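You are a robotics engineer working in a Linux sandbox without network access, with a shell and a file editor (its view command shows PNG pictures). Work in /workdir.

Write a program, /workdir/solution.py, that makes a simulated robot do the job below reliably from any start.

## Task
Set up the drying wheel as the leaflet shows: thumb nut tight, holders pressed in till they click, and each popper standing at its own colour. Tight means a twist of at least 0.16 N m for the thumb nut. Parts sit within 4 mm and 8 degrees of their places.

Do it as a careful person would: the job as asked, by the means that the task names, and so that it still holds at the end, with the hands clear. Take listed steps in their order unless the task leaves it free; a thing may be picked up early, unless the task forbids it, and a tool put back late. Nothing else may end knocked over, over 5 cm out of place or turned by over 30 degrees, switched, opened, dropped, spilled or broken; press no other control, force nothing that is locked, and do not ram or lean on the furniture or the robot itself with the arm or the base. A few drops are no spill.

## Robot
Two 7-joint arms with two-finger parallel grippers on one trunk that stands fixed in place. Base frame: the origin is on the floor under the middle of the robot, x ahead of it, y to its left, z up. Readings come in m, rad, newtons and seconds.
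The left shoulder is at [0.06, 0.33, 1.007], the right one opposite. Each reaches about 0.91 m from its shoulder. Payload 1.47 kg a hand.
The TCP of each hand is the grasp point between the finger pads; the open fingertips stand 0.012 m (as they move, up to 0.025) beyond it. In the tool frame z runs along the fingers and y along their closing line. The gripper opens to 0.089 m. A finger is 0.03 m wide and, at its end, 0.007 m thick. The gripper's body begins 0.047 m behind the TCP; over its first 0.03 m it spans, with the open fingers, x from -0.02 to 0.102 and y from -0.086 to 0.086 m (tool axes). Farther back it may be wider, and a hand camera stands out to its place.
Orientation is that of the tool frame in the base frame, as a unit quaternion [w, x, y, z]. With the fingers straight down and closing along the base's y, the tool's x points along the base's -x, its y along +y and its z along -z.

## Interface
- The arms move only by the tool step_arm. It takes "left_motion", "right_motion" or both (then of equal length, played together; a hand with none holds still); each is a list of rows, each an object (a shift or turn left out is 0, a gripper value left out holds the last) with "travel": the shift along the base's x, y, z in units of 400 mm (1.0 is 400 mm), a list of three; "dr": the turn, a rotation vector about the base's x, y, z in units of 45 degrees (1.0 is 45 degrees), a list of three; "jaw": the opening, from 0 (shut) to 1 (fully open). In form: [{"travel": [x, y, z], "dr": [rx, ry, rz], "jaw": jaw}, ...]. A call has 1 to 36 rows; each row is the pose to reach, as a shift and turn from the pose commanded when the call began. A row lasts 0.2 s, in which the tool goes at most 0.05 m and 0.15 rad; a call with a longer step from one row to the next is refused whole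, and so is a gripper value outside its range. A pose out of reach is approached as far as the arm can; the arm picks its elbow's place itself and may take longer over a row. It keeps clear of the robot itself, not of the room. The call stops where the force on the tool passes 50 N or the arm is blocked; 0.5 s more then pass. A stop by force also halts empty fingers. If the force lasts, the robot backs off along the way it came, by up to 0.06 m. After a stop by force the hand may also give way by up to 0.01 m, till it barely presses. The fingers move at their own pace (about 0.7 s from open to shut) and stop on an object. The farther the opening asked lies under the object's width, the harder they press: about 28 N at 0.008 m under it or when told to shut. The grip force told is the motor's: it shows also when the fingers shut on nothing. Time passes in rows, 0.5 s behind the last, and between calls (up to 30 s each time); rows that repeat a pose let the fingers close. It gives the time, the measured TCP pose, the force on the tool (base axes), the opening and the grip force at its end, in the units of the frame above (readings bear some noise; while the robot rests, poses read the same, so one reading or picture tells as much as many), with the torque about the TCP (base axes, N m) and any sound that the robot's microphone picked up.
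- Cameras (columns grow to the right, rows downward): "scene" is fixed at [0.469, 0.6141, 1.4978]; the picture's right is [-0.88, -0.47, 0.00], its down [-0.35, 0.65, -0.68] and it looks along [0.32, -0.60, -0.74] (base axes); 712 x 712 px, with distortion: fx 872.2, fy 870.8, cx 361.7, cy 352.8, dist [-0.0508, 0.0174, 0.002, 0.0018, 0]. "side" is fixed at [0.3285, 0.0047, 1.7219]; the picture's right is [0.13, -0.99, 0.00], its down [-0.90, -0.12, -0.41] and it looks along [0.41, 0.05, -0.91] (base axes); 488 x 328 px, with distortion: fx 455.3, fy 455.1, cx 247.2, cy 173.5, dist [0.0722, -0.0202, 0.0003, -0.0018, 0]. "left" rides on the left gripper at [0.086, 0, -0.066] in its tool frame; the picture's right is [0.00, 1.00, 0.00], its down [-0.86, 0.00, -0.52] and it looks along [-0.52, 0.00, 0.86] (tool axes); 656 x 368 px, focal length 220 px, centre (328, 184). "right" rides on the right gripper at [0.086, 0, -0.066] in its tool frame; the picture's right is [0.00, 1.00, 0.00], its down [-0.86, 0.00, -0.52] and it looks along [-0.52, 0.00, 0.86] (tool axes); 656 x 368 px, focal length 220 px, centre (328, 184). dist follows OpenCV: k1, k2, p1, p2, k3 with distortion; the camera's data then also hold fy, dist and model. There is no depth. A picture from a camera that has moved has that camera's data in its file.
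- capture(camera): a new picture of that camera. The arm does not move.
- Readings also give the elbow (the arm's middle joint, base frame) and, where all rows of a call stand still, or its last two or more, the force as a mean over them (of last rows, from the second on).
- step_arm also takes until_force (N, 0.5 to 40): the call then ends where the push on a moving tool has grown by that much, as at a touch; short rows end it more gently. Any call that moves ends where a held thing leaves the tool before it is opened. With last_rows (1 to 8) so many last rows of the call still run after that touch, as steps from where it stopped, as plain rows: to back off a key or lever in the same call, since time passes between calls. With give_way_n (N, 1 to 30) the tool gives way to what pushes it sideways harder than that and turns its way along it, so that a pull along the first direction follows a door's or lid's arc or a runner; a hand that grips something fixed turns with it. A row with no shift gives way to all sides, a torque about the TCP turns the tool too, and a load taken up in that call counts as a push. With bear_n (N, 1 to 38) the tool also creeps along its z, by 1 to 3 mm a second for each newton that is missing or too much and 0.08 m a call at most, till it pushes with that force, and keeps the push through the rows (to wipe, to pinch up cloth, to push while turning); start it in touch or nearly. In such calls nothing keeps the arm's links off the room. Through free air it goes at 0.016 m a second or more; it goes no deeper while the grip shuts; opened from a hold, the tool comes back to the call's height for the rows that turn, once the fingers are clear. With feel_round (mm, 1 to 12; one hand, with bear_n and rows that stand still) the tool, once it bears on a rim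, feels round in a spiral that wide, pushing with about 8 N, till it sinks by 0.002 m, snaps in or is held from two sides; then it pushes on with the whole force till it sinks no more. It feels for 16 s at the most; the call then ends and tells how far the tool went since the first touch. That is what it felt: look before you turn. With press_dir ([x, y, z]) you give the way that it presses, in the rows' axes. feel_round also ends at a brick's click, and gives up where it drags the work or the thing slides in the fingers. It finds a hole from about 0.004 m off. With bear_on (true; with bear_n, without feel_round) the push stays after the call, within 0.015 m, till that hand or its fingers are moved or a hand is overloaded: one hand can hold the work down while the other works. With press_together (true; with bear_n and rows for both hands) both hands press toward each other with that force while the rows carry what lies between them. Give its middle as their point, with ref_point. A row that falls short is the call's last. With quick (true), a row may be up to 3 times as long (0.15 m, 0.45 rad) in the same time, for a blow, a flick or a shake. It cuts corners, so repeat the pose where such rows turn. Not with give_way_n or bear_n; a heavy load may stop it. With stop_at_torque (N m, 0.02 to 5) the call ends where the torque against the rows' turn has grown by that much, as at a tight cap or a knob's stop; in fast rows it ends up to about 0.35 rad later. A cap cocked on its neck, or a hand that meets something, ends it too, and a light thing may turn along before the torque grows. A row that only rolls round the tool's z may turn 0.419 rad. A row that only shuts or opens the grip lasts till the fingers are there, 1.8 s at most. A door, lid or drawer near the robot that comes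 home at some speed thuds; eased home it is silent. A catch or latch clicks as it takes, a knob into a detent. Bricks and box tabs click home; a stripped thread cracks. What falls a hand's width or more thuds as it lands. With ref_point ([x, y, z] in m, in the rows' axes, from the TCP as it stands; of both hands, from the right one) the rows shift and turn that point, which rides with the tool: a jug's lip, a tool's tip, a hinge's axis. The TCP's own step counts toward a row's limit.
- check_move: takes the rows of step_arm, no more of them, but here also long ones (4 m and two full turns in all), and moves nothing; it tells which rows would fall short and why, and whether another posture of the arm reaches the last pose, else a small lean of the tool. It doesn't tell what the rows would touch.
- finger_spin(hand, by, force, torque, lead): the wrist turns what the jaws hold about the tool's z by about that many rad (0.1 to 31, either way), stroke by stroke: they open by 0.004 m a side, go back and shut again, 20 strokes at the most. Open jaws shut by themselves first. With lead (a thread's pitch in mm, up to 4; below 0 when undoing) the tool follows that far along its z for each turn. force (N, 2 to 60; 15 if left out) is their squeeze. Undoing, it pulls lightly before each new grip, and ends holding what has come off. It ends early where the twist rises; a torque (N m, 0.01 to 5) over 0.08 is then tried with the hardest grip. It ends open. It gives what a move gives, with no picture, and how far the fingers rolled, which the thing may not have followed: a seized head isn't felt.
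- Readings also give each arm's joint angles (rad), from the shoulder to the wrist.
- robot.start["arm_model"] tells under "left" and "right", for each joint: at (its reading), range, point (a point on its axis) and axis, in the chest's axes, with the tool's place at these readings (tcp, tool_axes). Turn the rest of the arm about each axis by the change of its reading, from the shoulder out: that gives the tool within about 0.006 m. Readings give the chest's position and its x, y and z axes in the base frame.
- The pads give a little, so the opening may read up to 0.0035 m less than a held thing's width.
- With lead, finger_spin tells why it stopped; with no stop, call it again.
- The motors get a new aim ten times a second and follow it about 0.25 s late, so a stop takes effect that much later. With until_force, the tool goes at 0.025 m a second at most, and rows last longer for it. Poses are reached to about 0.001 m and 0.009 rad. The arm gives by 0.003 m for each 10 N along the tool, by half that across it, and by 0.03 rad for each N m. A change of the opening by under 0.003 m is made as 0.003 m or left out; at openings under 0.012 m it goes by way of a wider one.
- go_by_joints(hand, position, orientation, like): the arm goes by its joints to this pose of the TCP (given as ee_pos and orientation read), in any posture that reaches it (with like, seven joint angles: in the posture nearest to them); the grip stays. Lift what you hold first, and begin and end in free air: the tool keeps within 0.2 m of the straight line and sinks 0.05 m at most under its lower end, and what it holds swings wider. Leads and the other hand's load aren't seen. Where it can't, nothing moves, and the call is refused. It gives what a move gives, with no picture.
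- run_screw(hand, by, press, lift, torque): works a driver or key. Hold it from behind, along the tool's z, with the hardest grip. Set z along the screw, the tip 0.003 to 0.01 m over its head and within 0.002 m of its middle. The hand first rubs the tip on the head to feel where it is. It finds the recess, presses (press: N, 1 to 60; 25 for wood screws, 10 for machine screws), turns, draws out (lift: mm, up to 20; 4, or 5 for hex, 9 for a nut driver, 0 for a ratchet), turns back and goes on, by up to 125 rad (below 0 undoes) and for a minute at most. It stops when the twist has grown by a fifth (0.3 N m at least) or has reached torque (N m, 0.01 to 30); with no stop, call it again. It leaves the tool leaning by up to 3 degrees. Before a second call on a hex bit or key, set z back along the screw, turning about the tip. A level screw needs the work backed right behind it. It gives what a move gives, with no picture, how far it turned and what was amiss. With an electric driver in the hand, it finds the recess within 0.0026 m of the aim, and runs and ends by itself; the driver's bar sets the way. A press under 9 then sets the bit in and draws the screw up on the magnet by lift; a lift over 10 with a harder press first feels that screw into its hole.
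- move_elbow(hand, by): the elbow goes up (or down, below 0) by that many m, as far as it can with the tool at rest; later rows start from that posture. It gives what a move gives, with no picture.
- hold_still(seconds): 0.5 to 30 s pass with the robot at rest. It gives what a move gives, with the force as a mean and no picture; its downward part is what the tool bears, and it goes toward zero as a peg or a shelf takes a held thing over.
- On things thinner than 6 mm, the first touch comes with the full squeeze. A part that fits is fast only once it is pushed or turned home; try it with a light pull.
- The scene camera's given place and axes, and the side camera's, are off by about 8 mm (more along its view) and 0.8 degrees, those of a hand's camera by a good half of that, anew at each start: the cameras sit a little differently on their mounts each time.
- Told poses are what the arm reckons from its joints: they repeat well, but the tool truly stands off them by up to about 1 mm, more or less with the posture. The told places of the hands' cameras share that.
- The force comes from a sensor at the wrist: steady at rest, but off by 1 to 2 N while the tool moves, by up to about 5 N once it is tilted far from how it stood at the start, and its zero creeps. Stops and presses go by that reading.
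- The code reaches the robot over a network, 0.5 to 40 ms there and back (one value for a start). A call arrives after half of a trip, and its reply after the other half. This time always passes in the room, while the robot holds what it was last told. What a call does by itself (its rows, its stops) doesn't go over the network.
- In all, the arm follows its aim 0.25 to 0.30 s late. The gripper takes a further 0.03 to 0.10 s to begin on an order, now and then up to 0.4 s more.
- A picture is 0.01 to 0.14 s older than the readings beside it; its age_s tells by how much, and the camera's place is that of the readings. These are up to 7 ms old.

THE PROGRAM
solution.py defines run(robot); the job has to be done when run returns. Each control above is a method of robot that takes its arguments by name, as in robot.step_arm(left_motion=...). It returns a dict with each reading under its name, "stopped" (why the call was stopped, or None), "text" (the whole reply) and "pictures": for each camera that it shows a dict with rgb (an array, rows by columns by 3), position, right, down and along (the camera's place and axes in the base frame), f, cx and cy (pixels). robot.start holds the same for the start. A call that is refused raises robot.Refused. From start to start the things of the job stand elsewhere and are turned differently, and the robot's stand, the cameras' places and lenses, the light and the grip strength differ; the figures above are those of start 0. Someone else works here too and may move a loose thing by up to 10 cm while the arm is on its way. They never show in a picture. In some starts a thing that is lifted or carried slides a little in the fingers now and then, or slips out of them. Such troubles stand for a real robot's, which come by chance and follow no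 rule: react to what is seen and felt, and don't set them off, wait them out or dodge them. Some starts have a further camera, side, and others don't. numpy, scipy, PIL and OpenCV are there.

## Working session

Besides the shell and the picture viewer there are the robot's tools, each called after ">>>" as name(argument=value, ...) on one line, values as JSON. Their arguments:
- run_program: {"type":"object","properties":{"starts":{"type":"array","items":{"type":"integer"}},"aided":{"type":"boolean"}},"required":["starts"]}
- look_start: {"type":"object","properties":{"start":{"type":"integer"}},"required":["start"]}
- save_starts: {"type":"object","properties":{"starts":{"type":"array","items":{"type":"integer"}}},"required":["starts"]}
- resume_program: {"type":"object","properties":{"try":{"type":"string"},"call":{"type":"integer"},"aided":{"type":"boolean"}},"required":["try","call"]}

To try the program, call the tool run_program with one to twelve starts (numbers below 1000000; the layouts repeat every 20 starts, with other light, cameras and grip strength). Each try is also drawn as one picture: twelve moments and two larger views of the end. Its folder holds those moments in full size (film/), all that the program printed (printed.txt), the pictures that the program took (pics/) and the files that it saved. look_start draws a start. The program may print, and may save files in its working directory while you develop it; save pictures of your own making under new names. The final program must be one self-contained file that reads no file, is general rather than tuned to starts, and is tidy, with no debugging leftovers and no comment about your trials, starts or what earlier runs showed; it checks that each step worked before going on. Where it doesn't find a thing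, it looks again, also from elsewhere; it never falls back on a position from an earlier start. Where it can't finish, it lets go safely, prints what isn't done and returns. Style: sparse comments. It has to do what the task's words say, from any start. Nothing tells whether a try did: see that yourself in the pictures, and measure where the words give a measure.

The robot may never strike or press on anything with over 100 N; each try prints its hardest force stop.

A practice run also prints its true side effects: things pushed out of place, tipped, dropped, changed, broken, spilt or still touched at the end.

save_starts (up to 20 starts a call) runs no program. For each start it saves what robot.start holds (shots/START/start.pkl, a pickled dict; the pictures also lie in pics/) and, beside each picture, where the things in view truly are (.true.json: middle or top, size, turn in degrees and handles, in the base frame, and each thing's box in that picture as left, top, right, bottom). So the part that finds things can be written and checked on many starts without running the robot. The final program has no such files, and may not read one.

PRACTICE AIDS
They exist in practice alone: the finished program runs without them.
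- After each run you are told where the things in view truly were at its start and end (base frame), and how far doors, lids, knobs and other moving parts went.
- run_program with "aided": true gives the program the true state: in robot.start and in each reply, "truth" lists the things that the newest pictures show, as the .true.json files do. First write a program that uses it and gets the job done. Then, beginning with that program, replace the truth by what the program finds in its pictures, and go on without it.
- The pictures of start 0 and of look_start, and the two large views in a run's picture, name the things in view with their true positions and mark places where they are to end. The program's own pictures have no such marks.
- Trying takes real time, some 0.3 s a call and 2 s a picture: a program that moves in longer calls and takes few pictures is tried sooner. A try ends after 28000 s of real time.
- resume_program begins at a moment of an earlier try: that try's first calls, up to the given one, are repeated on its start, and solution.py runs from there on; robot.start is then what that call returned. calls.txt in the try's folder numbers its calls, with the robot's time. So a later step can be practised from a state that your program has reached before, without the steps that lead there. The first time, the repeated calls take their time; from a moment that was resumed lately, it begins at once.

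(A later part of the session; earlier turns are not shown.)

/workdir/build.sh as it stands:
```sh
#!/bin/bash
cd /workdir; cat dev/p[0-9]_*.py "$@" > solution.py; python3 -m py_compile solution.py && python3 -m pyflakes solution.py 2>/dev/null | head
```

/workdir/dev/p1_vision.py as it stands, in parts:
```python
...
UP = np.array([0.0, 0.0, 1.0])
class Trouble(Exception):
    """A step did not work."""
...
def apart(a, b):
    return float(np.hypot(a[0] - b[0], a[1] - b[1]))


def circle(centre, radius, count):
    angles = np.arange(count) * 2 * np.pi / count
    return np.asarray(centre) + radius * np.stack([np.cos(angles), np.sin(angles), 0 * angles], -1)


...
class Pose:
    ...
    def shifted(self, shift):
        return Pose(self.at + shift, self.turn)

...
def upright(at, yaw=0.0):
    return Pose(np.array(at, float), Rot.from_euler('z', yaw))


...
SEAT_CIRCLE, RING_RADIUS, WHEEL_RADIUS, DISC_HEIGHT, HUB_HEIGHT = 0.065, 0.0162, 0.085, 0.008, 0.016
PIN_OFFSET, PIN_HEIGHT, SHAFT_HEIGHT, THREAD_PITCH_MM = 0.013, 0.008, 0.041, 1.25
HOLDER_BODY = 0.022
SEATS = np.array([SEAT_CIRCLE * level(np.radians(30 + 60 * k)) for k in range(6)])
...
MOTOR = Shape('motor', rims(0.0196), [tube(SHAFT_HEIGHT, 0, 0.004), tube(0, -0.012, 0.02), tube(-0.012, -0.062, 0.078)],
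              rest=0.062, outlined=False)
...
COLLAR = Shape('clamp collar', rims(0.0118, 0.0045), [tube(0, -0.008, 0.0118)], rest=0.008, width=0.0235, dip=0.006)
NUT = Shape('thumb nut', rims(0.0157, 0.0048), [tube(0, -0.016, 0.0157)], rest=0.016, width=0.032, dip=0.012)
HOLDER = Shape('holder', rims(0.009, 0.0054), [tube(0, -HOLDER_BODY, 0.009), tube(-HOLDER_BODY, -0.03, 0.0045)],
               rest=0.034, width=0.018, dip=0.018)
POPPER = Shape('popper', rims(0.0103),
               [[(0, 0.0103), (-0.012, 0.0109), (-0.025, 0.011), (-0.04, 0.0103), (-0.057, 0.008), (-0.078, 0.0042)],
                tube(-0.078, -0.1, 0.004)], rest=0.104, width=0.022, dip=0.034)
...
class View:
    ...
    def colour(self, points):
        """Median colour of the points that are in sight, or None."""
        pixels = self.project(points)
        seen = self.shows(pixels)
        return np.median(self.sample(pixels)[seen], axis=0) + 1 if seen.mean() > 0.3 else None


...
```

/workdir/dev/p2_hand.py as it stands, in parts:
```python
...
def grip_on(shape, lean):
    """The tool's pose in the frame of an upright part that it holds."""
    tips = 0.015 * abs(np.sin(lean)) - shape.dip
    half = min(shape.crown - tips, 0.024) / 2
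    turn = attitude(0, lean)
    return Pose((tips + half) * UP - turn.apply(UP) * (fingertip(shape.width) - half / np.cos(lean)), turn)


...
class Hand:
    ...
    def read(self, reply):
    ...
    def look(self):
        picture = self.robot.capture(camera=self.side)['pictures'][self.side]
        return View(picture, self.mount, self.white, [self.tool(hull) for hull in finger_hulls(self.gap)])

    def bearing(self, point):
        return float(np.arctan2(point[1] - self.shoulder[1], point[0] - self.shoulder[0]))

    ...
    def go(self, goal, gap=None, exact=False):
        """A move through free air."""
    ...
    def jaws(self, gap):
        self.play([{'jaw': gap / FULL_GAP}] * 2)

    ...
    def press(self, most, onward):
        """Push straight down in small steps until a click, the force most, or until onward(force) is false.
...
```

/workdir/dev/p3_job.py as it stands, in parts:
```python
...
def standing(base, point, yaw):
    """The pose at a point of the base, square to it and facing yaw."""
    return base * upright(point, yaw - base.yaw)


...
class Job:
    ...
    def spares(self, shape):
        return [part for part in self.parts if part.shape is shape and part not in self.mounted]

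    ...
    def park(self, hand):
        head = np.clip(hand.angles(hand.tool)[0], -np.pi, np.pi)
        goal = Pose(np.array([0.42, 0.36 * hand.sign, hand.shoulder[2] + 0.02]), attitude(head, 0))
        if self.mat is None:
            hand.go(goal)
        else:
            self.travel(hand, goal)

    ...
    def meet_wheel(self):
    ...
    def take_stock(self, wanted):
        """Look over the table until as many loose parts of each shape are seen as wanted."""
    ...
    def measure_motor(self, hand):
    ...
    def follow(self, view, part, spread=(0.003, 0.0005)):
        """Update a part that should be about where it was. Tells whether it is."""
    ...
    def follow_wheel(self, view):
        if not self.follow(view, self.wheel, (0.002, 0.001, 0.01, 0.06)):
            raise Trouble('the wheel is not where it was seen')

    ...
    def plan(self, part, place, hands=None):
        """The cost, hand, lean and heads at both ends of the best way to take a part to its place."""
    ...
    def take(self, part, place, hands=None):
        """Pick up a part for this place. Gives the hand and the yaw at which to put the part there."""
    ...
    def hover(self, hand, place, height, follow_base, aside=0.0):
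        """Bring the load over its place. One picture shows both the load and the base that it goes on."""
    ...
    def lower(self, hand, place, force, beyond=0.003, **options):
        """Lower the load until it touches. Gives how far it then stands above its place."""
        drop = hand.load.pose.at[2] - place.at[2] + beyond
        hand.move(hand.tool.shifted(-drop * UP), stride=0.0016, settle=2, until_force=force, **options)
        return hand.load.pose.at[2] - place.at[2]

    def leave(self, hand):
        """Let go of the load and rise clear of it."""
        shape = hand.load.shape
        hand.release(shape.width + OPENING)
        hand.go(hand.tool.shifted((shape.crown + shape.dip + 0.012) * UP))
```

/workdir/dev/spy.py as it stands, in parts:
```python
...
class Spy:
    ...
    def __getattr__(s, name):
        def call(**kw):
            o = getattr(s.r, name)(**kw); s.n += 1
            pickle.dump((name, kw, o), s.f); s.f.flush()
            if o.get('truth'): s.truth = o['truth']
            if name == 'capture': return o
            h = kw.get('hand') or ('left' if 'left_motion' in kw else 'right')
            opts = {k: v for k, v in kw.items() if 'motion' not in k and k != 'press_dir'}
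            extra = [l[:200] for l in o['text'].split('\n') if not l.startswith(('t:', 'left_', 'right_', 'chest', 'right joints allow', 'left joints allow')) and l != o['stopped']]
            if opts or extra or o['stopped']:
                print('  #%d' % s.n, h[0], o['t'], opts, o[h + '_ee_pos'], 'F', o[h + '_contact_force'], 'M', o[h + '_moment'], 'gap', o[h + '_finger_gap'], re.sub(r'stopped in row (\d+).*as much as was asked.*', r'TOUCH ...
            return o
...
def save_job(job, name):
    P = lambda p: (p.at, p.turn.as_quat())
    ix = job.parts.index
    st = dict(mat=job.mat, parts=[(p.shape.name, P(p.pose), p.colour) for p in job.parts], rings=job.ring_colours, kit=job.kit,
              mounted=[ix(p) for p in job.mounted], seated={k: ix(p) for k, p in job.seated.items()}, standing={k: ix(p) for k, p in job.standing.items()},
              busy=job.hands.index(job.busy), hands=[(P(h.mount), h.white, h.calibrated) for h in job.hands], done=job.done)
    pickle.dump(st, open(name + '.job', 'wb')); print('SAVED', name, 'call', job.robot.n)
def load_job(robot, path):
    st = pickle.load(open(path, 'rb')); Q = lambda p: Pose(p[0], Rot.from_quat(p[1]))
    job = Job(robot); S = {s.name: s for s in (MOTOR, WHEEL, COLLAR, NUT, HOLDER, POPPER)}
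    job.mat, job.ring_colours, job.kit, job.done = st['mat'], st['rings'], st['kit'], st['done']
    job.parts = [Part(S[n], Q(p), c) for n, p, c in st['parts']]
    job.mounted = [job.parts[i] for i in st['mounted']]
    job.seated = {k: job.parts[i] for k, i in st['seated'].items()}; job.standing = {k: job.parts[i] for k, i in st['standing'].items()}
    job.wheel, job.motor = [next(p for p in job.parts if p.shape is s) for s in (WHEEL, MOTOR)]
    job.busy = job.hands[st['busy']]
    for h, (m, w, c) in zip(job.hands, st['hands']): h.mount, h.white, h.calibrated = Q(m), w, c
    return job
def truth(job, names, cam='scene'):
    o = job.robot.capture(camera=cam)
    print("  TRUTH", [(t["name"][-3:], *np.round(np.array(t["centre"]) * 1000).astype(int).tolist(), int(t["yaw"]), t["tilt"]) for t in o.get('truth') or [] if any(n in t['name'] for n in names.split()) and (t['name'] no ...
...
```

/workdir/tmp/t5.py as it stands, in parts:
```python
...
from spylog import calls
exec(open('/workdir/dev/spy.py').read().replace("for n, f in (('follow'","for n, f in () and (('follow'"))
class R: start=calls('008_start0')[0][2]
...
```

View /workdir/start0/pics/000_scene.png

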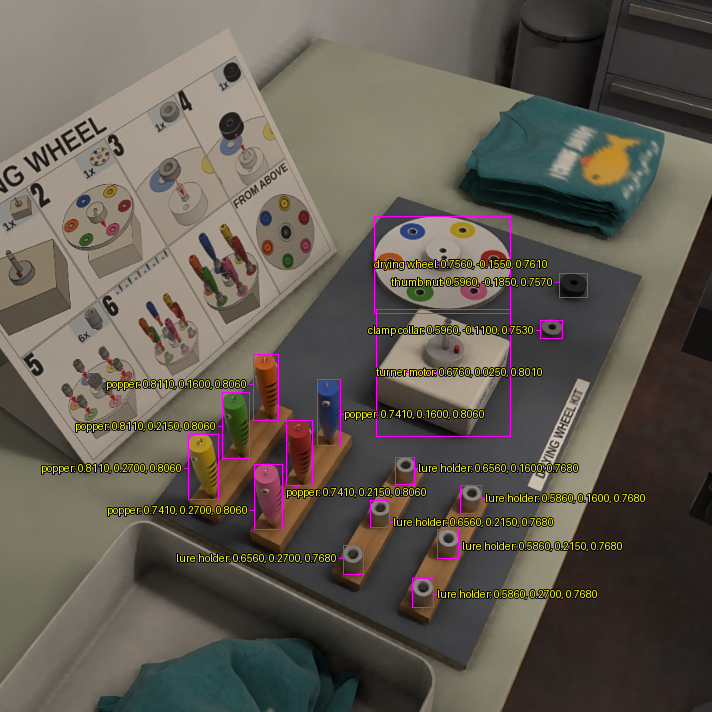

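```bash
cd /workdir; ls shots/0 shots/0/pics; cat shots/0/pics/*scene*.true.json | head -c 6000; echo; ls tmp; ls runs/014_start0 runs/013_start0
```

```text
shots/0:
pics
start.pkl

shots/0/pics:
000_left.json
000_left.png
000_left.true.json
000_right.json
000_right.png
000_right.true.json
000_scene.json
000_scene.png
000_scene.true.json
000_side.json
000_side.png
000_side.true.json
{"time_s": 0.0, "things": [{"name": "turner motor", "centre": [0.676, 0.025, 0.801], "size": [0.11, 0.11, 0.103], "yaw": -90.0, "tilt": 0, "foot_top_z": [0.749, 0.852], "box": [376, 309, 510, 436]}, {"name": "drying wheel", "centre": [0.756, -0.155, 0.761], "size": [0.17, 0.17, 0.024], "yaw": -150.0, "tilt": 0, "foot_top_z": [0.749, 0.773], "box": [374, 216, 510, 313]}, {"name": "clamp collar", "centre": [0.596, -0.11, 0.753], "size": [0.024, 0.024, 0.008], "yaw": -90.0, "tilt": 0, "foot_top_z": [0.749, 0.757], "box": [540, 320, 562, 338]}, {"name": "popper", "centre": [0.741, 0.215, 0.806], "size": [0.022, 0.022, 0.106], "yaw": 60.0, "tilt": 0, "foot_top_z": [0.753, 0.859], "box": [286, 420, 312, 485]}, {"name": "popper", "centre": [0.811, 0.27, 0.806], "size": [0.022, 0.022, 0.106], "yaw": 85.0, "tilt": 0, "foot_top_z": [0.753, 0.859], "box": [188, 434, 218, 499]}, {"name": "popper", "centre": [0.741, 0.16, 0.806], "size": [0.022, 0.022, 0.106], "yaw": 110.0, "tilt": 0, "foot_top_z": [0.753, 0.859], "box": [317, 379, 340, 445]}, {"name": "popper", "centre": [0.811, 0.16, 0.806], "size": [0.022, 0.022, 0.106], "yaw": 60.0, "tilt": 0, "foot_top_z": [0.753, 0.859], "box": [253, 354, 278, 420]}, {"name": "popper", "centre": [0.811, 0.215, 0.806], "size": [0.022, 0.022, 0.106], "yaw": 85.0, "tilt": 0, "foot_top_z": [0.753, 0.859], "box": [222, 392, 249, 458]}, {"name": "popper", "centre": [0.741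, 0.27, 0.806], "size": [0.022, 0.022, 0.106], "yaw": 110.0, "tilt": 0, "foot_top_z": [0.753, 0.859], "box": [254, 464, 282, 529]}, {"name": "thumb nut", "centre": [0.596, -0.185, 0.757], "size": [0.032, 0.032, 0.016], "yaw": -90.0, "tilt": 0, "foot_top_z": [0.749, 0.765], "box": [559, 273, 587, 297]}, {"name": "lure holder", "centre": [0.656, 0.27, 0.768], "size": [0.018, 0.018, 0.03], "yaw": -90.0, "tilt": 0, "foot_top_z": [0.753, 0.783], "box": [343, 545, 363, 574]}, {"name": "lure holder", "centre": [0.656, 0.215, 0.768], "size": [0.018, 0.018, 0.03], "yaw": -90.0, "tilt": 0, "foot_top_z": [0.753, 0.783], "box": [370, 500, 389, 527]}, {"name": "lure holder", "centre": [0.656, 0.16, 0.768], "size": [0.018, 0.018, 0.03], "yaw": -90.0, "tilt": 0, "foot_top_z": [0.753, 0.783], "box": [395, 457, 414, 484]}, {"name": "lure holder", "centre": [0.586, 0.27, 0.768], "size": [0.018, 0.018, 0.03], "yaw": -90.0, "tilt": 0, "foot_top_z": [0.753, 0.783], "box": [412, 578, 433, 607]}, {"name": "lure holder", "centre": [0.586, 0.215, 0.768], "size": [0.018, 0.018, 0.03], "yaw": -90.0, "tilt": 0, "foot_top_z": [0.753, 0.783], "box": [437, 529, 458, 558]}, {"name": "lure holder", "centre": [0.586, 0.16, 0.768], "size": [0.018, 0.018, 0.03], "yaw": -90.0, "tilt": 0, "foot_top_z": [0.753, 0.783], "box": [460, 485, 481, 513]}]}
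a.png
b.png
data.py
fixR0.npy
geo.py
m_scene0.png
m_scene1.png
m_side0.png
m_side1.png
mont.py
mounts.pkl
mounts2.pkl
spylog.py
summ.py
t1.py
t2.py
t3.py
t4.py
t5.py
runs/013_start0:
calls.txt
film
film.png
pics
printed.txt
solution.py
spy.pkl

runs/014_start0:
calls.txt
d.job
film
film.png
pics
printed.txt
solution.py
spy.pkl
```

```bash
cd /workdir; df -h . | tail -1; du -sh runs; tail -3 runs/009_start0/calls.txt | cut -c1-200; tail -3 runs/014_start0/calls.txt | cut -c1-200; grep -n "left the tool" -B8 -A4 runs/013_start0/printed.txt | cut -c1-330; ls runs/014_start0/pics | head -5; sed -n '/^def run/,$p' runs/014_start0/solution.py
```

```text
/dev/vda        252G  2.1G   80G   3% /
612M	runs
126 321.1 s capture
127 321.2 s capture
128 322.2 s step_arm
233 452.1 s step_arm
234 453.1 s step_arm
235 453.2 s capture
48-   click True [0.6, -0.0, -1.5] [-0.1 -1.6 -1.8]
49-  #91 follow wheel True met 0.96 [676.0, 23.8, 819.1] d [0.3, -0.4, -0.1] yaw -179.4 tilt 0.2
50-  #91 follow holder True met 0.84 [675.9, -40.8, 839.1] d [-0.7, 0.4, -2.2] yaw -51.1 tilt 0.2
51-=== seat 4
52-PLAN holder [656.7, 159.1, 782.7] -> [675.3, 88.8, 841.0] cost 0.12 left [0.0, -56.0, -51.4]
53-  #95 follow holder True met 0.85 [656.0, 160.0, 782.4] d [-0.7, 0.9, -0.3] yaw 0.0 tilt 0.0
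54-  #98 l 444.6 {'until_force': 6} [0.6552, 0.1599, 0.7894] F [0.1, -0.3, -0.5] M [0.04, 0.0, 0.01] gap 0.036  
55-  #99 follow holder True met 0.85 [655.7, 160.5, 782.3] d [-0.3, 0.5, -0.1] yaw 0.0 tilt 0.0
56:  #103 l 449.8 {} [0.675, 0.089, 0.9024] F [0.0, -0.4, -0.5] M [0.04, 0.0, 0.0] gap 0.0 stopped in row 3 (left hand): the held thing left the tool; the commanded pose is now the measured one 
57-Traceback (most recent call last):
58-  File "<frozen runpy>", line 203, in _run_module_as_main
59-  File "<frozen runpy>", line 88, in _run_code
160_left.json
160_left.png
164_left.json
164_left.png
171_left.json
def run(robot):
    robot.start = {**pickle.load(open('/workdir/shots/0/start.pkl', 'rb')), **robot.hold_still(seconds=0.5)}
    job = load_job(Spy(robot), '/workdir/runs/009_start0/c.job')
    hand = job.busy
    seats = sorted(range(6), key=lambda k: -apart(job.wheel.pose(SEATS[k]), hand.shoulder))
    for k in seats[:3]:
        print('=== seat', k)
        place = lambda yaw=0: standing(job.wheel.pose, SEATS[k] + HOLDER_BODY * UP, yaw)
        holder = min(job.spares(HOLDER), key=lambda p: job.plan(p, place(), [hand])[0])
        hand, yaw = job.take(holder, place(), [hand])
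        job.hover(hand, lambda: place(yaw), 0.008 + 0.005, job.wheel)
        mine(job, hand, 'der')
        r = job.lower(hand, place(yaw), 3)
        rest = hand.force
        def onward(f): print('   ', mm(hand.load.pose.at - place().at), (hand.force - rest).round(1)) if f > 15 else 0; return True
        c = hand.press(40, onward); print('   click', c, mm(hand.load.pose.at - place().at), (hand.force - rest).round(1))
        job.leave(hand); job.mounted += [holder]; job.seated[k] = holder
        v = hand.look()
        job.follow(v, job.wheel, [p for p in job.mounted if p.top > job.wheel.pose.at[2] + 0.02 and p is not job.motor], (0.003, 0.001, 0.01, 0.05))
        holder.pose = place(yaw); job.follow(v, holder, (), (0.002, 0.003))
    truth(job, 'wheel motor holder')
    save_job(job, 'd')
    for k in seats[:3]:
        print('=== popper', k)
        holder = job.seated[k]; holder.pose = standing(job.wheel.pose, SEATS[k] + HOLDER_BODY * UP, 0)
        place = lambda yaw=0: upright(holder.pose.at + 0.08 * UP, yaw)
        popper = min(job.spares(POPPER), key=lambda p: np.linalg.norm(np.log(p.colour / p.colour.sum()) - np.log(job.ring_colours[k] / job.ring_colours[k].sum())))
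        hand, yaw = job.take(popper, place(), [hand])
        job.hover(hand, lambda: place(yaw), 0.020 + 0.012, holder)
        mine(job, hand, 'per')
        r = job.lower(hand, place(yaw), 2.5, 0.01)
        mine(job, hand, 'per')
        job.leave(hand); job.mounted += [popper]; job.standing[k] = popper
        job.follow(hand.look(), popper, (), (0.003, 0.003, 0.03))
        truth(job, 'wheel popper')
```

```bash
cd /workdir; cat > dev/p4_steps.py <<'EOF'
    # ---- the leaflet's steps

    def survey(self):
        self.meet_wheel()
        self.take_stock({MOTOR: 1, COLLAR: 1, NUT: 1, HOLDER: 6, POPPER: 6})
        self.motor, = self.spares(MOTOR)
        self.mounted.append(self.motor)
        self.kit = np.vstack([circle(part.pose.at, 0.055, 12) for part in self.parts])[:, :2]
        self.measure_motor(self.busy)
        poppers = self.spares(POPPER)
        unlike = [[np.linalg.norm(hue(ring) - hue(popper.colour)) for popper in poppers] for ring in self.ring_colours]
        self.popper_for = [poppers[k] for k in linear_sum_assignment(unlike)[1]]

    def on_wheel(self, point, yaw=0.0):
        return standing(self.wheel.pose, point, yaw)

    def mount_wheel(self):
        place = self.motor.pose.shifted(DISC_HEIGHT * UP)
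        hand, _ = self.take(self.wheel, place)
        self.hover(hand, lambda: place, SHAFT_HEIGHT + 0.008, lambda view: None)
        if not -0.0025 < self.lower(hand, place, 6, give_way_n=2) < 0.004:
            raise Trouble('the wheel does not go down over the shaft and pin')
        self.leave(hand)
        if not self.follow(hand.look(), self.wheel, (0.003, 0.003, 0.02, 0.05)):
            raise Trouble('the wheel is not on the motor')
        self.mounted.append(self.wheel)

    def mount_collar(self):
        collar, = self.spares(COLLAR)
        point = (HUB_HEIGHT + COLLAR.length) * UP
        hand, yaw = self.take(collar, self.on_wheel(point))
        self.hover(hand, lambda: self.on_wheel(point, yaw), 0.023, self.follow_wheel)
        if abs(self.lower(hand, self.on_wheel(point), 4, give_way_n=2)) > 0.004:
            raise Trouble('the collar does not go down over the shaft')
        self.leave(hand)
        if not self.follow(hand.look(), collar, (0.002, 0.002)):
            raise Trouble('the collar is not on the hub')
        self.mounted.append(collar)

    def tighten_nut(self):
        nut, = self.spares(NUT)
        point = (SHAFT_HEIGHT - DISC_HEIGHT + NUT.length) * UP
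        hand = min(self.hands, key=lambda hand: apart(hand.shoulder, self.wheel.pose.at))
        hand, yaw = self.take(nut, self.on_wheel(point), [hand])
        self.hover(hand, lambda: self.on_wheel(point, yaw), 0.006, self.follow_wheel)
        self.lower(hand, self.on_wheel(point), 4, 0.005)
        self.leave(hand)
        self.mounted.append(nut)
        self.follow(hand.look(), nut)
        tool = upright(nut.pose.at, hand.bearing(nut.pose.at)) * grip_on(NUT, 0)
        hand.go(tool.shifted(0.024 * UP), exact=True)
        hand.go(tool, exact=True)
        for _ in range(5):
            reply = hand.read(self.robot.finger_spin(hand=hand.side, by=31, force=15, torque=0.25, lead=THREAD_PITCH_MM))
            if 'rose to the torque' in reply['text']:
                break
        hand.go(hand.tool.shifted(0.03 * UP))
        self.follow(hand.look(), nut, (0.002, 0.005))
        hand.jaws(0.05)

    def seat_holder(self, seat):
        point = SEATS[seat] + HOLDER_BODY * UP
        holder = min(self.spares(HOLDER), key=lambda part: self.plan(part, self.on_wheel(point))[0])
        hand, yaw = self.take(holder, self.on_wheel(point))
        self.hover(hand, lambda: self.on_wheel(point, yaw), 0.013, self.follow_wheel)
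        self.lower(hand, self.on_wheel(point), 3)
        clicked = hand.press(44, lambda force: True)
        self.leave(hand)
        self.mounted.append(holder)
        self.seated[seat] = holder
        view = hand.look()
        self.follow_wheel(view)
        holder.pose = self.on_wheel(point)
        self.follow(view, holder, (0.002, 0.003))
        print('   CLICK', clicked, (holder.pose.at - self.on_wheel(point).at) * 1000)
        holder.pose = self.on_wheel(point)

    def stand_popper(self, seat):
        popper, holder = self.popper_for[seat], self.seated[seat]

        def place(yaw=0.0):
            return upright(holder.pose.at + (POPPER.length - 0.015) * UP, yaw)

        def follow_base(view):
            self.follow_wheel(view)
            self.follow(view, holder, (0.001, 0.0003))

        hand, yaw = self.take(popper, place())
        self.hover(hand, lambda: place(yaw), 0.025, follow_base, 0.012)
        self.lower(hand, place(), 2.5, 0.005)
        self.leave(hand)
        self.mounted.append(popper)
        self.standing[seat] = popper
        hand.look()

    def far_first(self):
        return sorted(range(6), key=lambda seat: -self.wheel.pose(SEATS[seat])[0])


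def hue(colour):
    return np.log(colour / colour.sum())

EOF
cat > dev/exp3.py <<'EOF'
import traceback
def run(robot):
    job = Job(Spy(robot))
    def step(name, *a):
        print('===', name, *a, 'call', job.robot.n)
        try:
            getattr(job, name)(*a); return True
        except (Trouble, robot.Refused, KeyError) as e:
            print('!!! TROUBLE', name, a, repr(e))
            if isinstance(e, KeyError): return False
            h = job.busy
            for cam in ('scene', h.side): truth(job, 'wheel collar nut holder popper', cam)
            if h.load and h.gap < 0.003:
                lost = h.load; h.load = None
                save_job(job, 'lost%d' % job.robot.n)
                if lost.shape in (HOLDER, POPPER):
                    job.parts.remove(lost); return False
            raise
    step('survey'); save_job(job, 'a')
    step('mount_wheel'); step('mount_collar'); save_job(job, 'b'); step('tighten_nut'); save_job(job, 'c')
    for k in job.far_first():
        if job.spares(HOLDER): step('seat_holder', k)
    save_job(job, 'd')
    for k in job.far_first(): step('stand_popper', k)
    save_job(job, 'e')
    job.park(job.busy)
EOF
python3 - <<'EOF'
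import re
s=open('/workdir/dev/spy.py').read()
s=s.replace("busy=job.hands.index(job.busy),","busy=job.hands.index(job.busy), pf=[ix(p) if p in job.parts else None for p in job.popper_for],")
s=s.replace("    job.busy = job.hands[st['busy']]\n","    job.busy = job.hands[st['busy']]\n    job.popper_for = [None if i is None else job.parts[i] for i in st.get('pf', [])]\n")
s=s.replace("            if opts or extra or o['stopped']:","            if set(opts) - {'until_force'} or extra or o['stopped']:")
open('/workdir/dev/spy.py','w').write(s)
EOF
./build.sh dev/spy.py dev/exp3.py
```

```text
(no output)
```

>>> run_program(starts=[1,2,3,4], aided=true)

```text
start 1: the program crashed; ended at 514 s after 290 calls; force stops 0; side effects: none; picture: runs/017_start1/film.png
truly, at the start (base frame, m): turner motor middle [0.676, 0.025, 0.801], turned -90.0 degrees; drying wheel middle [0.756, -0.155, 0.761], turned -150.0 degrees; clamp collar middle [0.596, -0.11, 0.753], turned -90.0 degrees; popper middle [0.741, 0.215, 0.806], turned 60.0 degrees; popper middle [0.811, 0.27, 0.806], turned 85.0 degrees; popper middle [0.741, 0.16, 0.806], turned 110.0 degrees; popper middle [0.811, 0.16, 0.806], turned 60.0 degrees; popper middle [0.811, 0.215, 0.806], turned 85.0 degrees; popper middle [0.741, 0.27, 0.806], turned 110.0 degrees; thumb nut middle [0.596, -0.185, 0.757], turned -90.0 degrees; lure holder middle [0.656, 0.27, 0.768], turned -90.0 degrees; lure holder middle [0.656, 0.215, 0.768], turned -90.0 degrees; lure holder middle [0.656, 0.16, 0.768], turned -90.0 degrees; lure holder middle [0.586, 0.27, 0.768], turned -90.0 degrees; lure holder middle [0.586, 0.215, 0.768], turned -90.0 degrees; lure holder middle [0.586, 0.16, 0.768],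 turned -90.0 degrees
truly, at the end (base frame, m): turner motor middle [0.676, 0.025, 0.801], turned -90.0 degrees; drying wheel middle [0.675, 0.026, 0.823], turned -92.0 degrees; clamp collar middle [0.676, 0.026, 0.839], turned -118.0 degrees; popper middle [0.741, 0.215, 0.806], turned 60.0 degrees; popper middle [0.811, 0.27, 0.806], turned 85.0 degrees; popper middle [0.741, 0.16, 0.806], turned 110.0 degrees; popper middle [0.811, 0.16, 0.806], turned 60.0 degrees; popper middle [0.811, 0.215, 0.806], turned 85.0 degrees; popper middle [0.741, 0.27, 0.806], turned 110.0 degrees; thumb nut middle [0.676, 0.025, 0.851], turned -65.0 degrees; lure holder middle [0.677, 0.09, 0.826], turned -26.0 degrees; lure holder middle [0.656, 0.215, 0.768], turned -90.0 degrees; lure holder middle [0.62, 0.06, 0.826], turned -1.0 degrees; lure holder middle [0.673, -0.039, 0.826], turned 107.0 degrees; lure holder middle [0.733, 0.056, 0.826], turned -125.0 degrees; lure holder middle [0.731, -0.009, 0.826], turned -120.0 degrees
3.8] -> [617.4, -4.9, 839.8] cost 2.29 left [28.0, -50.9, -41.0]
  #260 follow holder True met 0.71 [655.7, 214.4, 783.7] d [-0.3, -1.3, -0.1] yaw 0.0 tilt 0.0
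  #264 follow holder False met 0.00 [655.7, 214.4, 783.7] d [0.0, 0.0, 0.0] yaw 0.0 tilt 0.0
PLAN holder [655.7, 214.4, 783.7] -> [617.4, -4.9, 839.8] cost 2.38 left [28.0, -51.0, -41.0]
  #268 follow holder True met 0.72 [655.9, 214.5, 783.7] d [0.2, 0.1, -0.1] yaw 0.0 tilt 0.0
  #272 follow holder False met 0.00 [655.9, 214.5, 783.7] d [0.0, 0.0, 0.0] yaw 0.0 tilt 0.0
PLAN holder [655.9, 214.5, 783.7] -> [617.4, -4.9, 839.8] cost 2.39 left [28.0, -51.0, -41.0]
  #276 follow holder True met 0.73 [656.0, 214.9, 783.6] d [0.1, 0.4, -0.0] yaw 0.0 tilt 0.0
  #280 follow holder False met 0.00 [656.0, 214.9, 783.6] d [0.0, 0.0, 0.0] yaw 0.0 tilt 0.0
PLAN holder [656.0, 214.9, 783.6] -> [617.4, -4.9, 839.8] cost 2.37 left [28.0, -50.9, -41.0]
  #284 follow holder True met 0.63 [656.0, 214.2, 783.6] d [0.0, -0.7, -0.0] yaw 0.0 tilt 0.0
  #288 follow holder False met 0.00 [656.0, 214.2, 783.6] d [0.0, 0.0, 0.0] yaw 0.0 tilt 0.0
!!! TROUBLE seat_holder (0,) Trouble('the holder could not be gripped')
  TRUTH [('eel', 675, 26, 823, -92, 0), ('lar', 676, 26, 839, -118, 0), ('nut', 676, 25, 851, -65, 0), ('der', 677, 90, 826, -26, 1), ('der', 620, 60, 826, -1, 0), ('der', 673, -39, 826, 107, 0), ('der', 733, 56, 826, -125, 0), ('der', 731, -9, 826, -120, 0)]
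  TRUTH [('eel', 675, 26, 823, -92, 0), ('lar', 676, 26, 839, -118, 0), ('nut', 676, 25, 851, -65, 0), ('der', 677, 90, 826, -26, 1), ('der', 620, 60, 826, -1, 0), ('der', 673, -39, 826, 107, 0), ('der', 733, 56, 826, -125, 0), ('der', 731, -9, 826, -120, 0)]
Traceback (most recent call last):
  File "solution.py", line 1148, in run
    if job.spares(HOLDER): step('seat_holder', k)
                           ~~~~^^^^^^^^^^^^^^^^^^
  File "solution.py", line 1133, in step
    getattr(job, name)(*a); return True
    ~~~~~~~~~~~~~~~~~~^^^^
  File "solution.py", line 1016, in seat_holder
    hand, yaw = self.take(holder, self.on_wheel(point))
                ~~~~~~~~~^^^^^^^^^^^^^^^^^^^^^^^^^^^^^^
  File "solution.py", line 923, in take
    raise Trouble('the %s could not be gripped' % shape.name)
<run_path>.Trouble: the holder could not be gripped

start 2: the program crashed; ended at 92 s after 60 calls; force stops 0; side effects: dw wheel is still touched; picture: runs/017_start2/film.png
truly, at the start (base frame, m): turner motor middle [0.676, 0.025, 0.801], turned -90.0 degrees; drying wheel middle [0.756, -0.155, 0.761], turned -150.0 degrees; clamp collar middle [0.596, -0.11, 0.753], turned -90.0 degrees; popper middle [0.741, 0.215, 0.806], turned 60.0 degrees; popper middle [0.811, 0.27, 0.806], turned 85.0 degrees; popper middle [0.741, 0.16, 0.806], turned 110.0 degrees; popper middle [0.811, 0.16, 0.806], turned 60.0 degrees; popper middle [0.811, 0.215, 0.806], turned 85.0 degrees; popper middle [0.741, 0.27, 0.806], turned 110.0 degrees; thumb nut middle [0.596, -0.185, 0.757], turned -90.0 degrees; lure holder middle [0.656, 0.27, 0.768], turned -90.0 degrees; lure holder middle [0.656, 0.215, 0.768], turned -90.0 degrees; lure holder middle [0.656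, 0.16, 0.768], turned -90.0 degrees; lure holder middle [0.586, 0.27, 0.768], turned -90.0 degrees; lure holder middle [0.586, 0.215, 0.768], turned -90.0 degrees; lure holder middle [0.586, 0.16, 0.768], turned -90.0 degrees
truly, at the end (base frame, m): turner motor middle [0.676, 0.025, 0.801], turned -90.0 degrees; drying wheel middle [0.676, 0.024, 0.849], turned -91.0 degrees; clamp collar middle [0.596, -0.11, 0.753], turned -90.0 degrees; popper middle [0.741, 0.215, 0.806], turned 60.0 degrees; popper middle [0.811, 0.27, 0.806], turned 85.0 degrees; popper middle [0.741, 0.16, 0.806], turned 110.0 degrees; popper middle [0.811, 0.16, 0.806], turned 60.0 degrees; popper middle [0.811, 0.215, 0.806], turned 85.0 degrees; popper middle [0.741, 0.27, 0.806], turned 110.0 degrees; thumb nut middle [0.596, -0.185, 0.757], turned -90.0 degrees; lure holder middle [0.656, 0.27, 0.768], turned -90.0 degrees; lure holder middle [0.656, 0.215, 0.768], turned -90.0 degrees; lure holder middle [0.656, 0.16, 0.768], turned -90.0 degrees; lure holder middle [0.586, 0.27, 0.768], turned -90.0 degrees; lure holder middle [0.586, 0.215, 0.768], turned -90.0 degrees; lure holder middle [0.586, 0.16, 0.768], turned -90.0 degrees
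=== survey call 0
CAL right [-3.5, 2.1, 0.8] [-0.2, -0.2, -0.5] wheel [755.5, -154.2, 757.2] 0.0 white [1.0581 1.0167 0.9252]
STOCK mat 749.2 [('wheel', [755, -154, 756]), ('motor', [676, 26, 811]), ('clamp ', [595, -109, 757]), ('thumb ', [595, -184, 765]), ('holder', [655, 271, 783]), ('holder', [585, 215, 783]), ('holder', [655, 216, 783]), ('holder', [585, 271, 783]), ('holder', [655, 160, 784]), ('holder', [585, 160, 783]), ('popper', [741, 161, 853]), ('popper', [810, 271, 853]), ('popper', [740, 271, 853]), ('popper', [811, 161, 853]), ('popper', [810, 216, 853]), ('popper', [741, 215, 854])]
SAVED a call 42
=== mount_wheel call 42
PLAN wheel [755.5, -154.4, 756.3] -> [675.9, 25.4, 818.2] cost 1.71 right [12.0, -25.8, 33.5]
  #45 follow wheel True met 1.00 [755.6, -154.4, 757.3] d [0.1, 0.0, 1.0] yaw 120.1 tilt 0.0
  #49 follow wheel True met 1.00 [755.7, -154.2, 757.5] d [0.1, 0.2, 0.1] yaw 120.1 tilt 0.0
  #55 load wheel met 1.00 d(tool) [0.4, -0.2, 0.1] rot [-0.0, -0.0, 0.1] gap 0.042
  #58 r 92.3 {'until_force': 6, 'give_way_n': 2} [0.672, 0.0227, 0.8749] F [0.3, 0.8, -1.9] M [-0.05, 0.08, 0.0] gap 0.0416 TOUCH 17 
  lower -> 27.1
!!! TROUBLE mount_wheel () Trouble('the wheel does not go down over the shaft and pin')
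  TRUTH [('eel', 676, 24, 849, -91, 0), ('lar', 596, -110, 753, -90, 0), ('nut', 596, -185, 757, -90, 0)]
  TRUTH [('eel', 676, 24, 849, -91, 0), ('lar', 596, -110, 753, -90, 0), ('nut', 596, -185, 757, -90, 0)]
Traceback (most recent call last):
  File "solution.py", line 1146, in run
    step('mount_wheel'); step('mount_collar'); save_job(job, 'b'); step('tighten_nut'); save_job(job, 'c')
    ~~~~^^^^^^^^^^^^^^^
  File "solution.py", line 1133, in step
    getattr(job, name)(*a); return True
    ~~~~~~~~~~~~~~~~~~^^^^
  File "solution.py", line 974, in mount_wheel
    raise Trouble('the wheel does not go down over the shaft and pin')
<run_path>.Trouble: the wheel does not go down over the shaft and pin

start 3: the program crashed; ended at 116 s after 76 calls; force stops 0; side effects: none; picture: runs/017_start3/film.png
truly, at the start (base frame, m): turner motor middle [0.676, 0.025, 0.801], turned -90.0 degrees; drying wheel middle [0.756, -0.155, 0.761], turned -150.0 degrees; clamp collar middle [0.596, -0.11, 0.753], turned -90.0 degrees; popper middle [0.741, 0.215, 0.806], turned 60.0 degrees; popper middle [0.811, 0.27, 0.806], turned 85.0 degrees; popper middle [0.741, 0.16, 0.806], turned 110.0 degrees; popper middle [0.811, 0.16, 0.806], turned 60.0 degrees; popper middle [0.811, 0.215, 0.806], turned 85.0 degrees; popper middle [0.741, 0.27, 0.806], turned 110.0 degrees; thumb nut middle [0.596, -0.185, 0.757], turned -90.0 degrees; lure holder middle [0.656, 0.27, 0.768], turned -90.0 degrees; lure holder middle [0.656, 0.215, 0.768], turned -90.0 degrees; lure holder middle [0.656, 0.16, 0.768], turned -90.0 degrees; lure holder middle [0.586, 0.27, 0.768], turned -90.0 degrees; lure holder middle [0.586, 0.215, 0.768], turned -90.0 degrees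; lure holder middle [0.586, 0.16, 0.768], turned -90.0 degrees
truly, at the end (base frame, m): turner motor middle [0.676, 0.025, 0.801], turned -90.0 degrees; drying wheel middle [0.676, 0.024, 0.823], turned -91.0 degrees; clamp collar middle [0.596, -0.11, 0.753], turned -90.0 degrees; popper middle [0.741, 0.215, 0.806], turned 60.0 degrees; popper middle [0.811, 0.27, 0.806], turned 85.0 degrees; popper middle [0.741, 0.16, 0.806], turned 110.0 degrees; popper middle [0.811, 0.16, 0.806], turned 60.0 degrees; popper middle [0.811, 0.215, 0.806], turned 85.0 degrees; popper middle [0.741, 0.27, 0.806], turned 110.0 degrees; thumb nut middle [0.596, -0.185, 0.757], turned -90.0 degrees; lure holder middle [0.656, 0.27, 0.768], turned -90.0 degrees; lure holder middle [0.656, 0.215, 0.768], turned -90.0 degrees; lure holder middle [0.656, 0.16, 0.768], turned -90.0 degrees; lure holder middle [0.586, 0.27, 0.768], turned -90.0 degrees; lure holder middle [0.586, 0.215, 0.768], turned -90.0 degrees; lure holder middle [0.586, 0.16, 0.768], turned -90.0 degrees
3.6, 757.7] d [0.0, -0.1, 0.7] yaw 119.9 tilt 0.0
  #55 load wheel met 1.00 d(tool) [0.2, -0.4, 0.3] rot [-0.1, -0.1, 0.2] gap 0.0421
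  #58 r 92.2 {'until_force': 6, 'give_way_n': 2} [0.6727, 0.0232, 0.8476] F [1.2, 0.2, 2.0] M [0.05, -0.03, 0.02] gap 0.0421  
  lower -> 1.1
  #61 follow wheel True met 1.00 [675.5, 25.8, 819.9] d [-0.2, 0.1, 0.6] yaw 179.3 tilt 0.2
=== mount_collar call 61
PLAN clamp collar [594.9, -108.7, 756.8] -> [675.6, 25.9, 843.9] cost 0.96 left [4.0, 0.7, -26.3]
  #66 l 107.3 {} [0.669, 0.0163, 0.912] F [0.7, -1.0, -0.2] M [0.14, 0.1, 0.06] gap 0.0888  ['left hand out of reach, approached as far as the arm can: row 11 (row 11: joint 1 at its end (1 is at the shoulder); short by 0.005 m and 0.087 rad)']
  #74 l 115.8 {} [0.6781, 0.0266, 0.9098] F [0.7, -0.3, 0.6] M [0.06, 0.11, -0.02] gap 0.0888  ['left hand out of reach, approached as far as the arm can: row 4 (row 4: joint 1 at its end (1 is at the shoulder); short by 0.003 m and 0.105 rad)']
!!! TROUBLE mount_collar () Trouble('the left hand fell short of its goal')
  TRUTH [('eel', 676, 24, 823, -91, 0), ('lar', 596, -110, 753, -90, 0), ('nut', 596, -185, 757, -90, 0)]
  TRUTH [('eel', 676, 24, 823, -91, 0), ('lar', 596, -110, 753, -90, 0), ('nut', 596, -185, 757, -90, 0)]
Traceback (most recent call last):
  File "solution.py", line 1146, in run
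    step('mount_wheel'); step('mount_collar'); save_job(job, 'b'); step('tighten_nut'); save_job(job, 'c')
                         ~~~~^^^^^^^^^^^^^^^^
  File "solution.py", line 1133, in step
    getattr(job, name)(*a); return True
    ~~~~~~~~~~~~~~~~~~^^^^
  File "solution.py", line 983, in mount_collar
    hand, yaw = self.take(collar, self.on_wheel(point))
                ~~~~~~~~~^^^^^^^^^^^^^^^^^^^^^^^^^^^^^^
  File "solution.py", line 900, in take
    self.use(hand)
    ~~~~~~~~^^^^^^
  File "solution.py", line 677, in use
    self.calibrate(hand)
    ~~~~~~~~~~~~~~^^^^^^
  File "solution.py", line 1081, in g
    r = f(self, *a, **k); after(self, a, (r, pre), False); return r
  File "solution.py", line 713, in calibrate
    hand.go(tool)
    ~~~~~~~^^^^^^
  File "solution.py", line 549, in go
    raise Trouble('the %s hand fell short of its goal' % self.side)
<run_path>.Trouble: the left hand fell short of its goal

start 4: the program ran to its end; ended at 660 s after 404 calls; force stops 0; side effects: none; picture: runs/017_start4/film.png
truly, at the start (base frame, m): turner motor middle [0.676, 0.025, 0.801], turned -90.0 degrees; drying wheel middle [0.756, -0.155, 0.761], turned -150.0 degrees; clamp collar middle [0.596, -0.11, 0.753], turned -90.0 degrees; popper middle [0.741, 0.215, 0.806], turned 60.0 degrees; popper middle [0.811, 0.27, 0.806], turned 85.0 degrees; popper middle [0.741, 0.16, 0.806], turned 110.0 degrees; popper middle [0.811, 0.16, 0.806], turned 60.0 degrees; popper middle [0.811, 0.215, 0.806], turned 85.0 degrees; popper middle [0.741, 0.27, 0.806], turned 110.0 degrees; thumb nut middle [0.596, -0.185, 0.757], turned -90.0 degrees; lure holder middle [0.656, 0.27, 0.768], turned -90.0 degrees; lure holder middle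 [0.656, 0.215, 0.768], turned -90.0 degrees; lure holder middle [0.656, 0.16, 0.768], turned -90.0 degrees; lure holder middle [0.586, 0.27, 0.768], turned -90.0 degrees; lure holder middle [0.586, 0.215, 0.768], turned -90.0 degrees; lure holder middle [0.586, 0.16, 0.768], turned -90.0 degrees
truly, at the end (base frame, m): turner motor middle [0.676, 0.025, 0.801], turned -90.0 degrees; drying wheel middle [0.676, 0.025, 0.823], turned -92.0 degrees; clamp collar middle [0.676, 0.025, 0.839], turned -118.0 degrees; popper middle [0.673, -0.04, 0.879], turned -21.0 degrees; popper middle [0.731, -0.009, 0.879], turned 105.0 degrees; popper middle [0.734, 0.056, 0.879], turned 152.0 degrees; popper middle [0.681, 0.087, 0.879], turned 22.0 degrees; popper middle [0.625, 0.056, 0.879], turned 73.0 degrees; popper middle [0.618, -0.005, 0.879], turned 56.0 degrees; thumb nut middle [0.676, 0.025, 0.851], turned -64.0 degrees; lure holder middle [0.621, 0.06, 0.827], turned -49.0 degrees; lure holder middle [0.731, -0.009, 0.826], turned -116.0 degrees; lure holder middle [0.673, -0.04, 0.826], turned -105.0 degrees; lure holder middle [0.618, -0.005, 0.826], turned -54.0 degrees; lure holder middle [0.734, 0.056, 0.826], turned -74.0 degrees; lure holder middle [0.679, 0.09, 0.826], turned -123.0 degrees
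8 follow wheel True met 0.98 [676.2, 24.8, 818.6] d [-0.1, 0.3, -0.0] yaw 177.6 tilt 0.1
  #338 follow holder True met 0.69 [679.0, 89.7, 840.5] d [0.1, -0.1, -0.0] yaw -0.2 tilt 0.1
  #341 l 577.4 {'until_force': 2.5} [0.6764, 0.0912, 0.9332] F [0.0, 0.3, 0.1] M [-0.08, 0.06, -0.01] gap 0.022 TOUCH 12 
  lower -> 10.2
=== stand_popper 1 call 344
PLAN popper [741.5, 215.4, 852.5] -> [673.5, -40.1, 925.7] cost 1.21 left [28.0, 50.5, -31.1]
  #347 follow popper True met 0.59 [741.3, 215.0, 852.2] d [-0.1, -0.4, -0.3] yaw 0.0 tilt 0.0
  #351 follow popper True met 0.61 [741.3, 214.8, 851.7] d [0.0, -0.2, -0.5] yaw 0.0 tilt 0.0
  #357 load popper met 0.77 d(tool) [-1.2, -0.3, 0.6] rot [0.0, 0.3, -0.0] gap 0.0216
  #357 follow wheel True met 0.96 [675.6, 25.3, 818.6] d [-0.6, 0.5, -0.1] yaw 177.4 tilt 0.1
  #357 follow holder True met 0.67 [672.7, -39.8, 840.6] d [0.1, -0.2, 0.0] yaw -0.4 tilt 0.1
  #360 l 604.5 {'until_force': 2.5} [0.6684, -0.0383, 0.9198] F [0.1, 0.5, 1.5] M [-0.06, -0.01, -0.01] gap 0.0216 TOUCH 21 
  lower -> -2.3
=== stand_popper 5 call 363
PLAN popper [810.4, 215.1, 853.5] -> [620.9, 60.4, 925.5] cost 1.11 left [28.0, -8.7, -25.7]
  #367 follow popper True met 0.67 [811.1, 214.5, 853.4] d [0.8, -0.6, -0.2] yaw 0.0 tilt 0.0
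  #371 follow popper True met 0.64 [811.1, 214.7, 853.0] d [-0.1, 0.2, -0.4] yaw 0.0 tilt 0.0
  #377 load popper met 0.65 d(tool) [-0.9, -0.4, 1.4] rot [-0.0, 1.1, -0.0] gap 0.022
  #377 follow wheel True met 0.99 [676.2, 25.0, 819.0] d [0.5, -0.3, 0.5] yaw 177.4 tilt 0.2
  #377 follow holder True met 0.65 [622.2, 59.5, 840.9] d [0.8, -0.5, -0.0] yaw -0.1 tilt 0.2
  #380 l 629.8 {'until_force': 2.5} [0.6169, 0.0616, 0.9345] F [1.0, 0.0, 1.0] M [-0.12, -0.06, -0.02] gap 0.022 TOUCH 11 
  lower -> 11.5
=== stand_popper 0 call 383
PLAN popper [741.3, 270.2, 852.8] -> [618.5, -4.9, 926.0] cost 0.54 left [12.0, -5.0, -61.0]
  #386 follow popper True met 0.76 [741.6, 269.6, 853.0] d [0.2, -0.6, 0.2] yaw 0.0 tilt 0.0
  #390 follow popper True met 0.68 [741.7, 269.6, 852.9] d [0.1, 0.0, -0.1] yaw 0.0 tilt 0.0
  #396 load popper met 0.71 d(tool) [-1.5, -0.6, 0.8] rot [-0.2, 0.6, 0.0] gap 0.022
  #396 follow wheel True met 0.98 [675.8, 25.5, 819.1] d [-0.3, 0.5, 0.0] yaw 178.0 tilt 0.2
  #396 follow holder True met 0.75 [618.6, -5.3, 841.2] d [0.1, -0.4, -0.0] yaw 0.4 tilt 0.2
  #399 l 654.2 {'until_force': 2.5} [0.6172, -0.0044, 0.9313] F [0.1, 0.7, 0.1] M [-0.12, 0.02, 0.0] gap 0.022 TOUCH 12 
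  lower -> 10.3
SAVED e call 402
```

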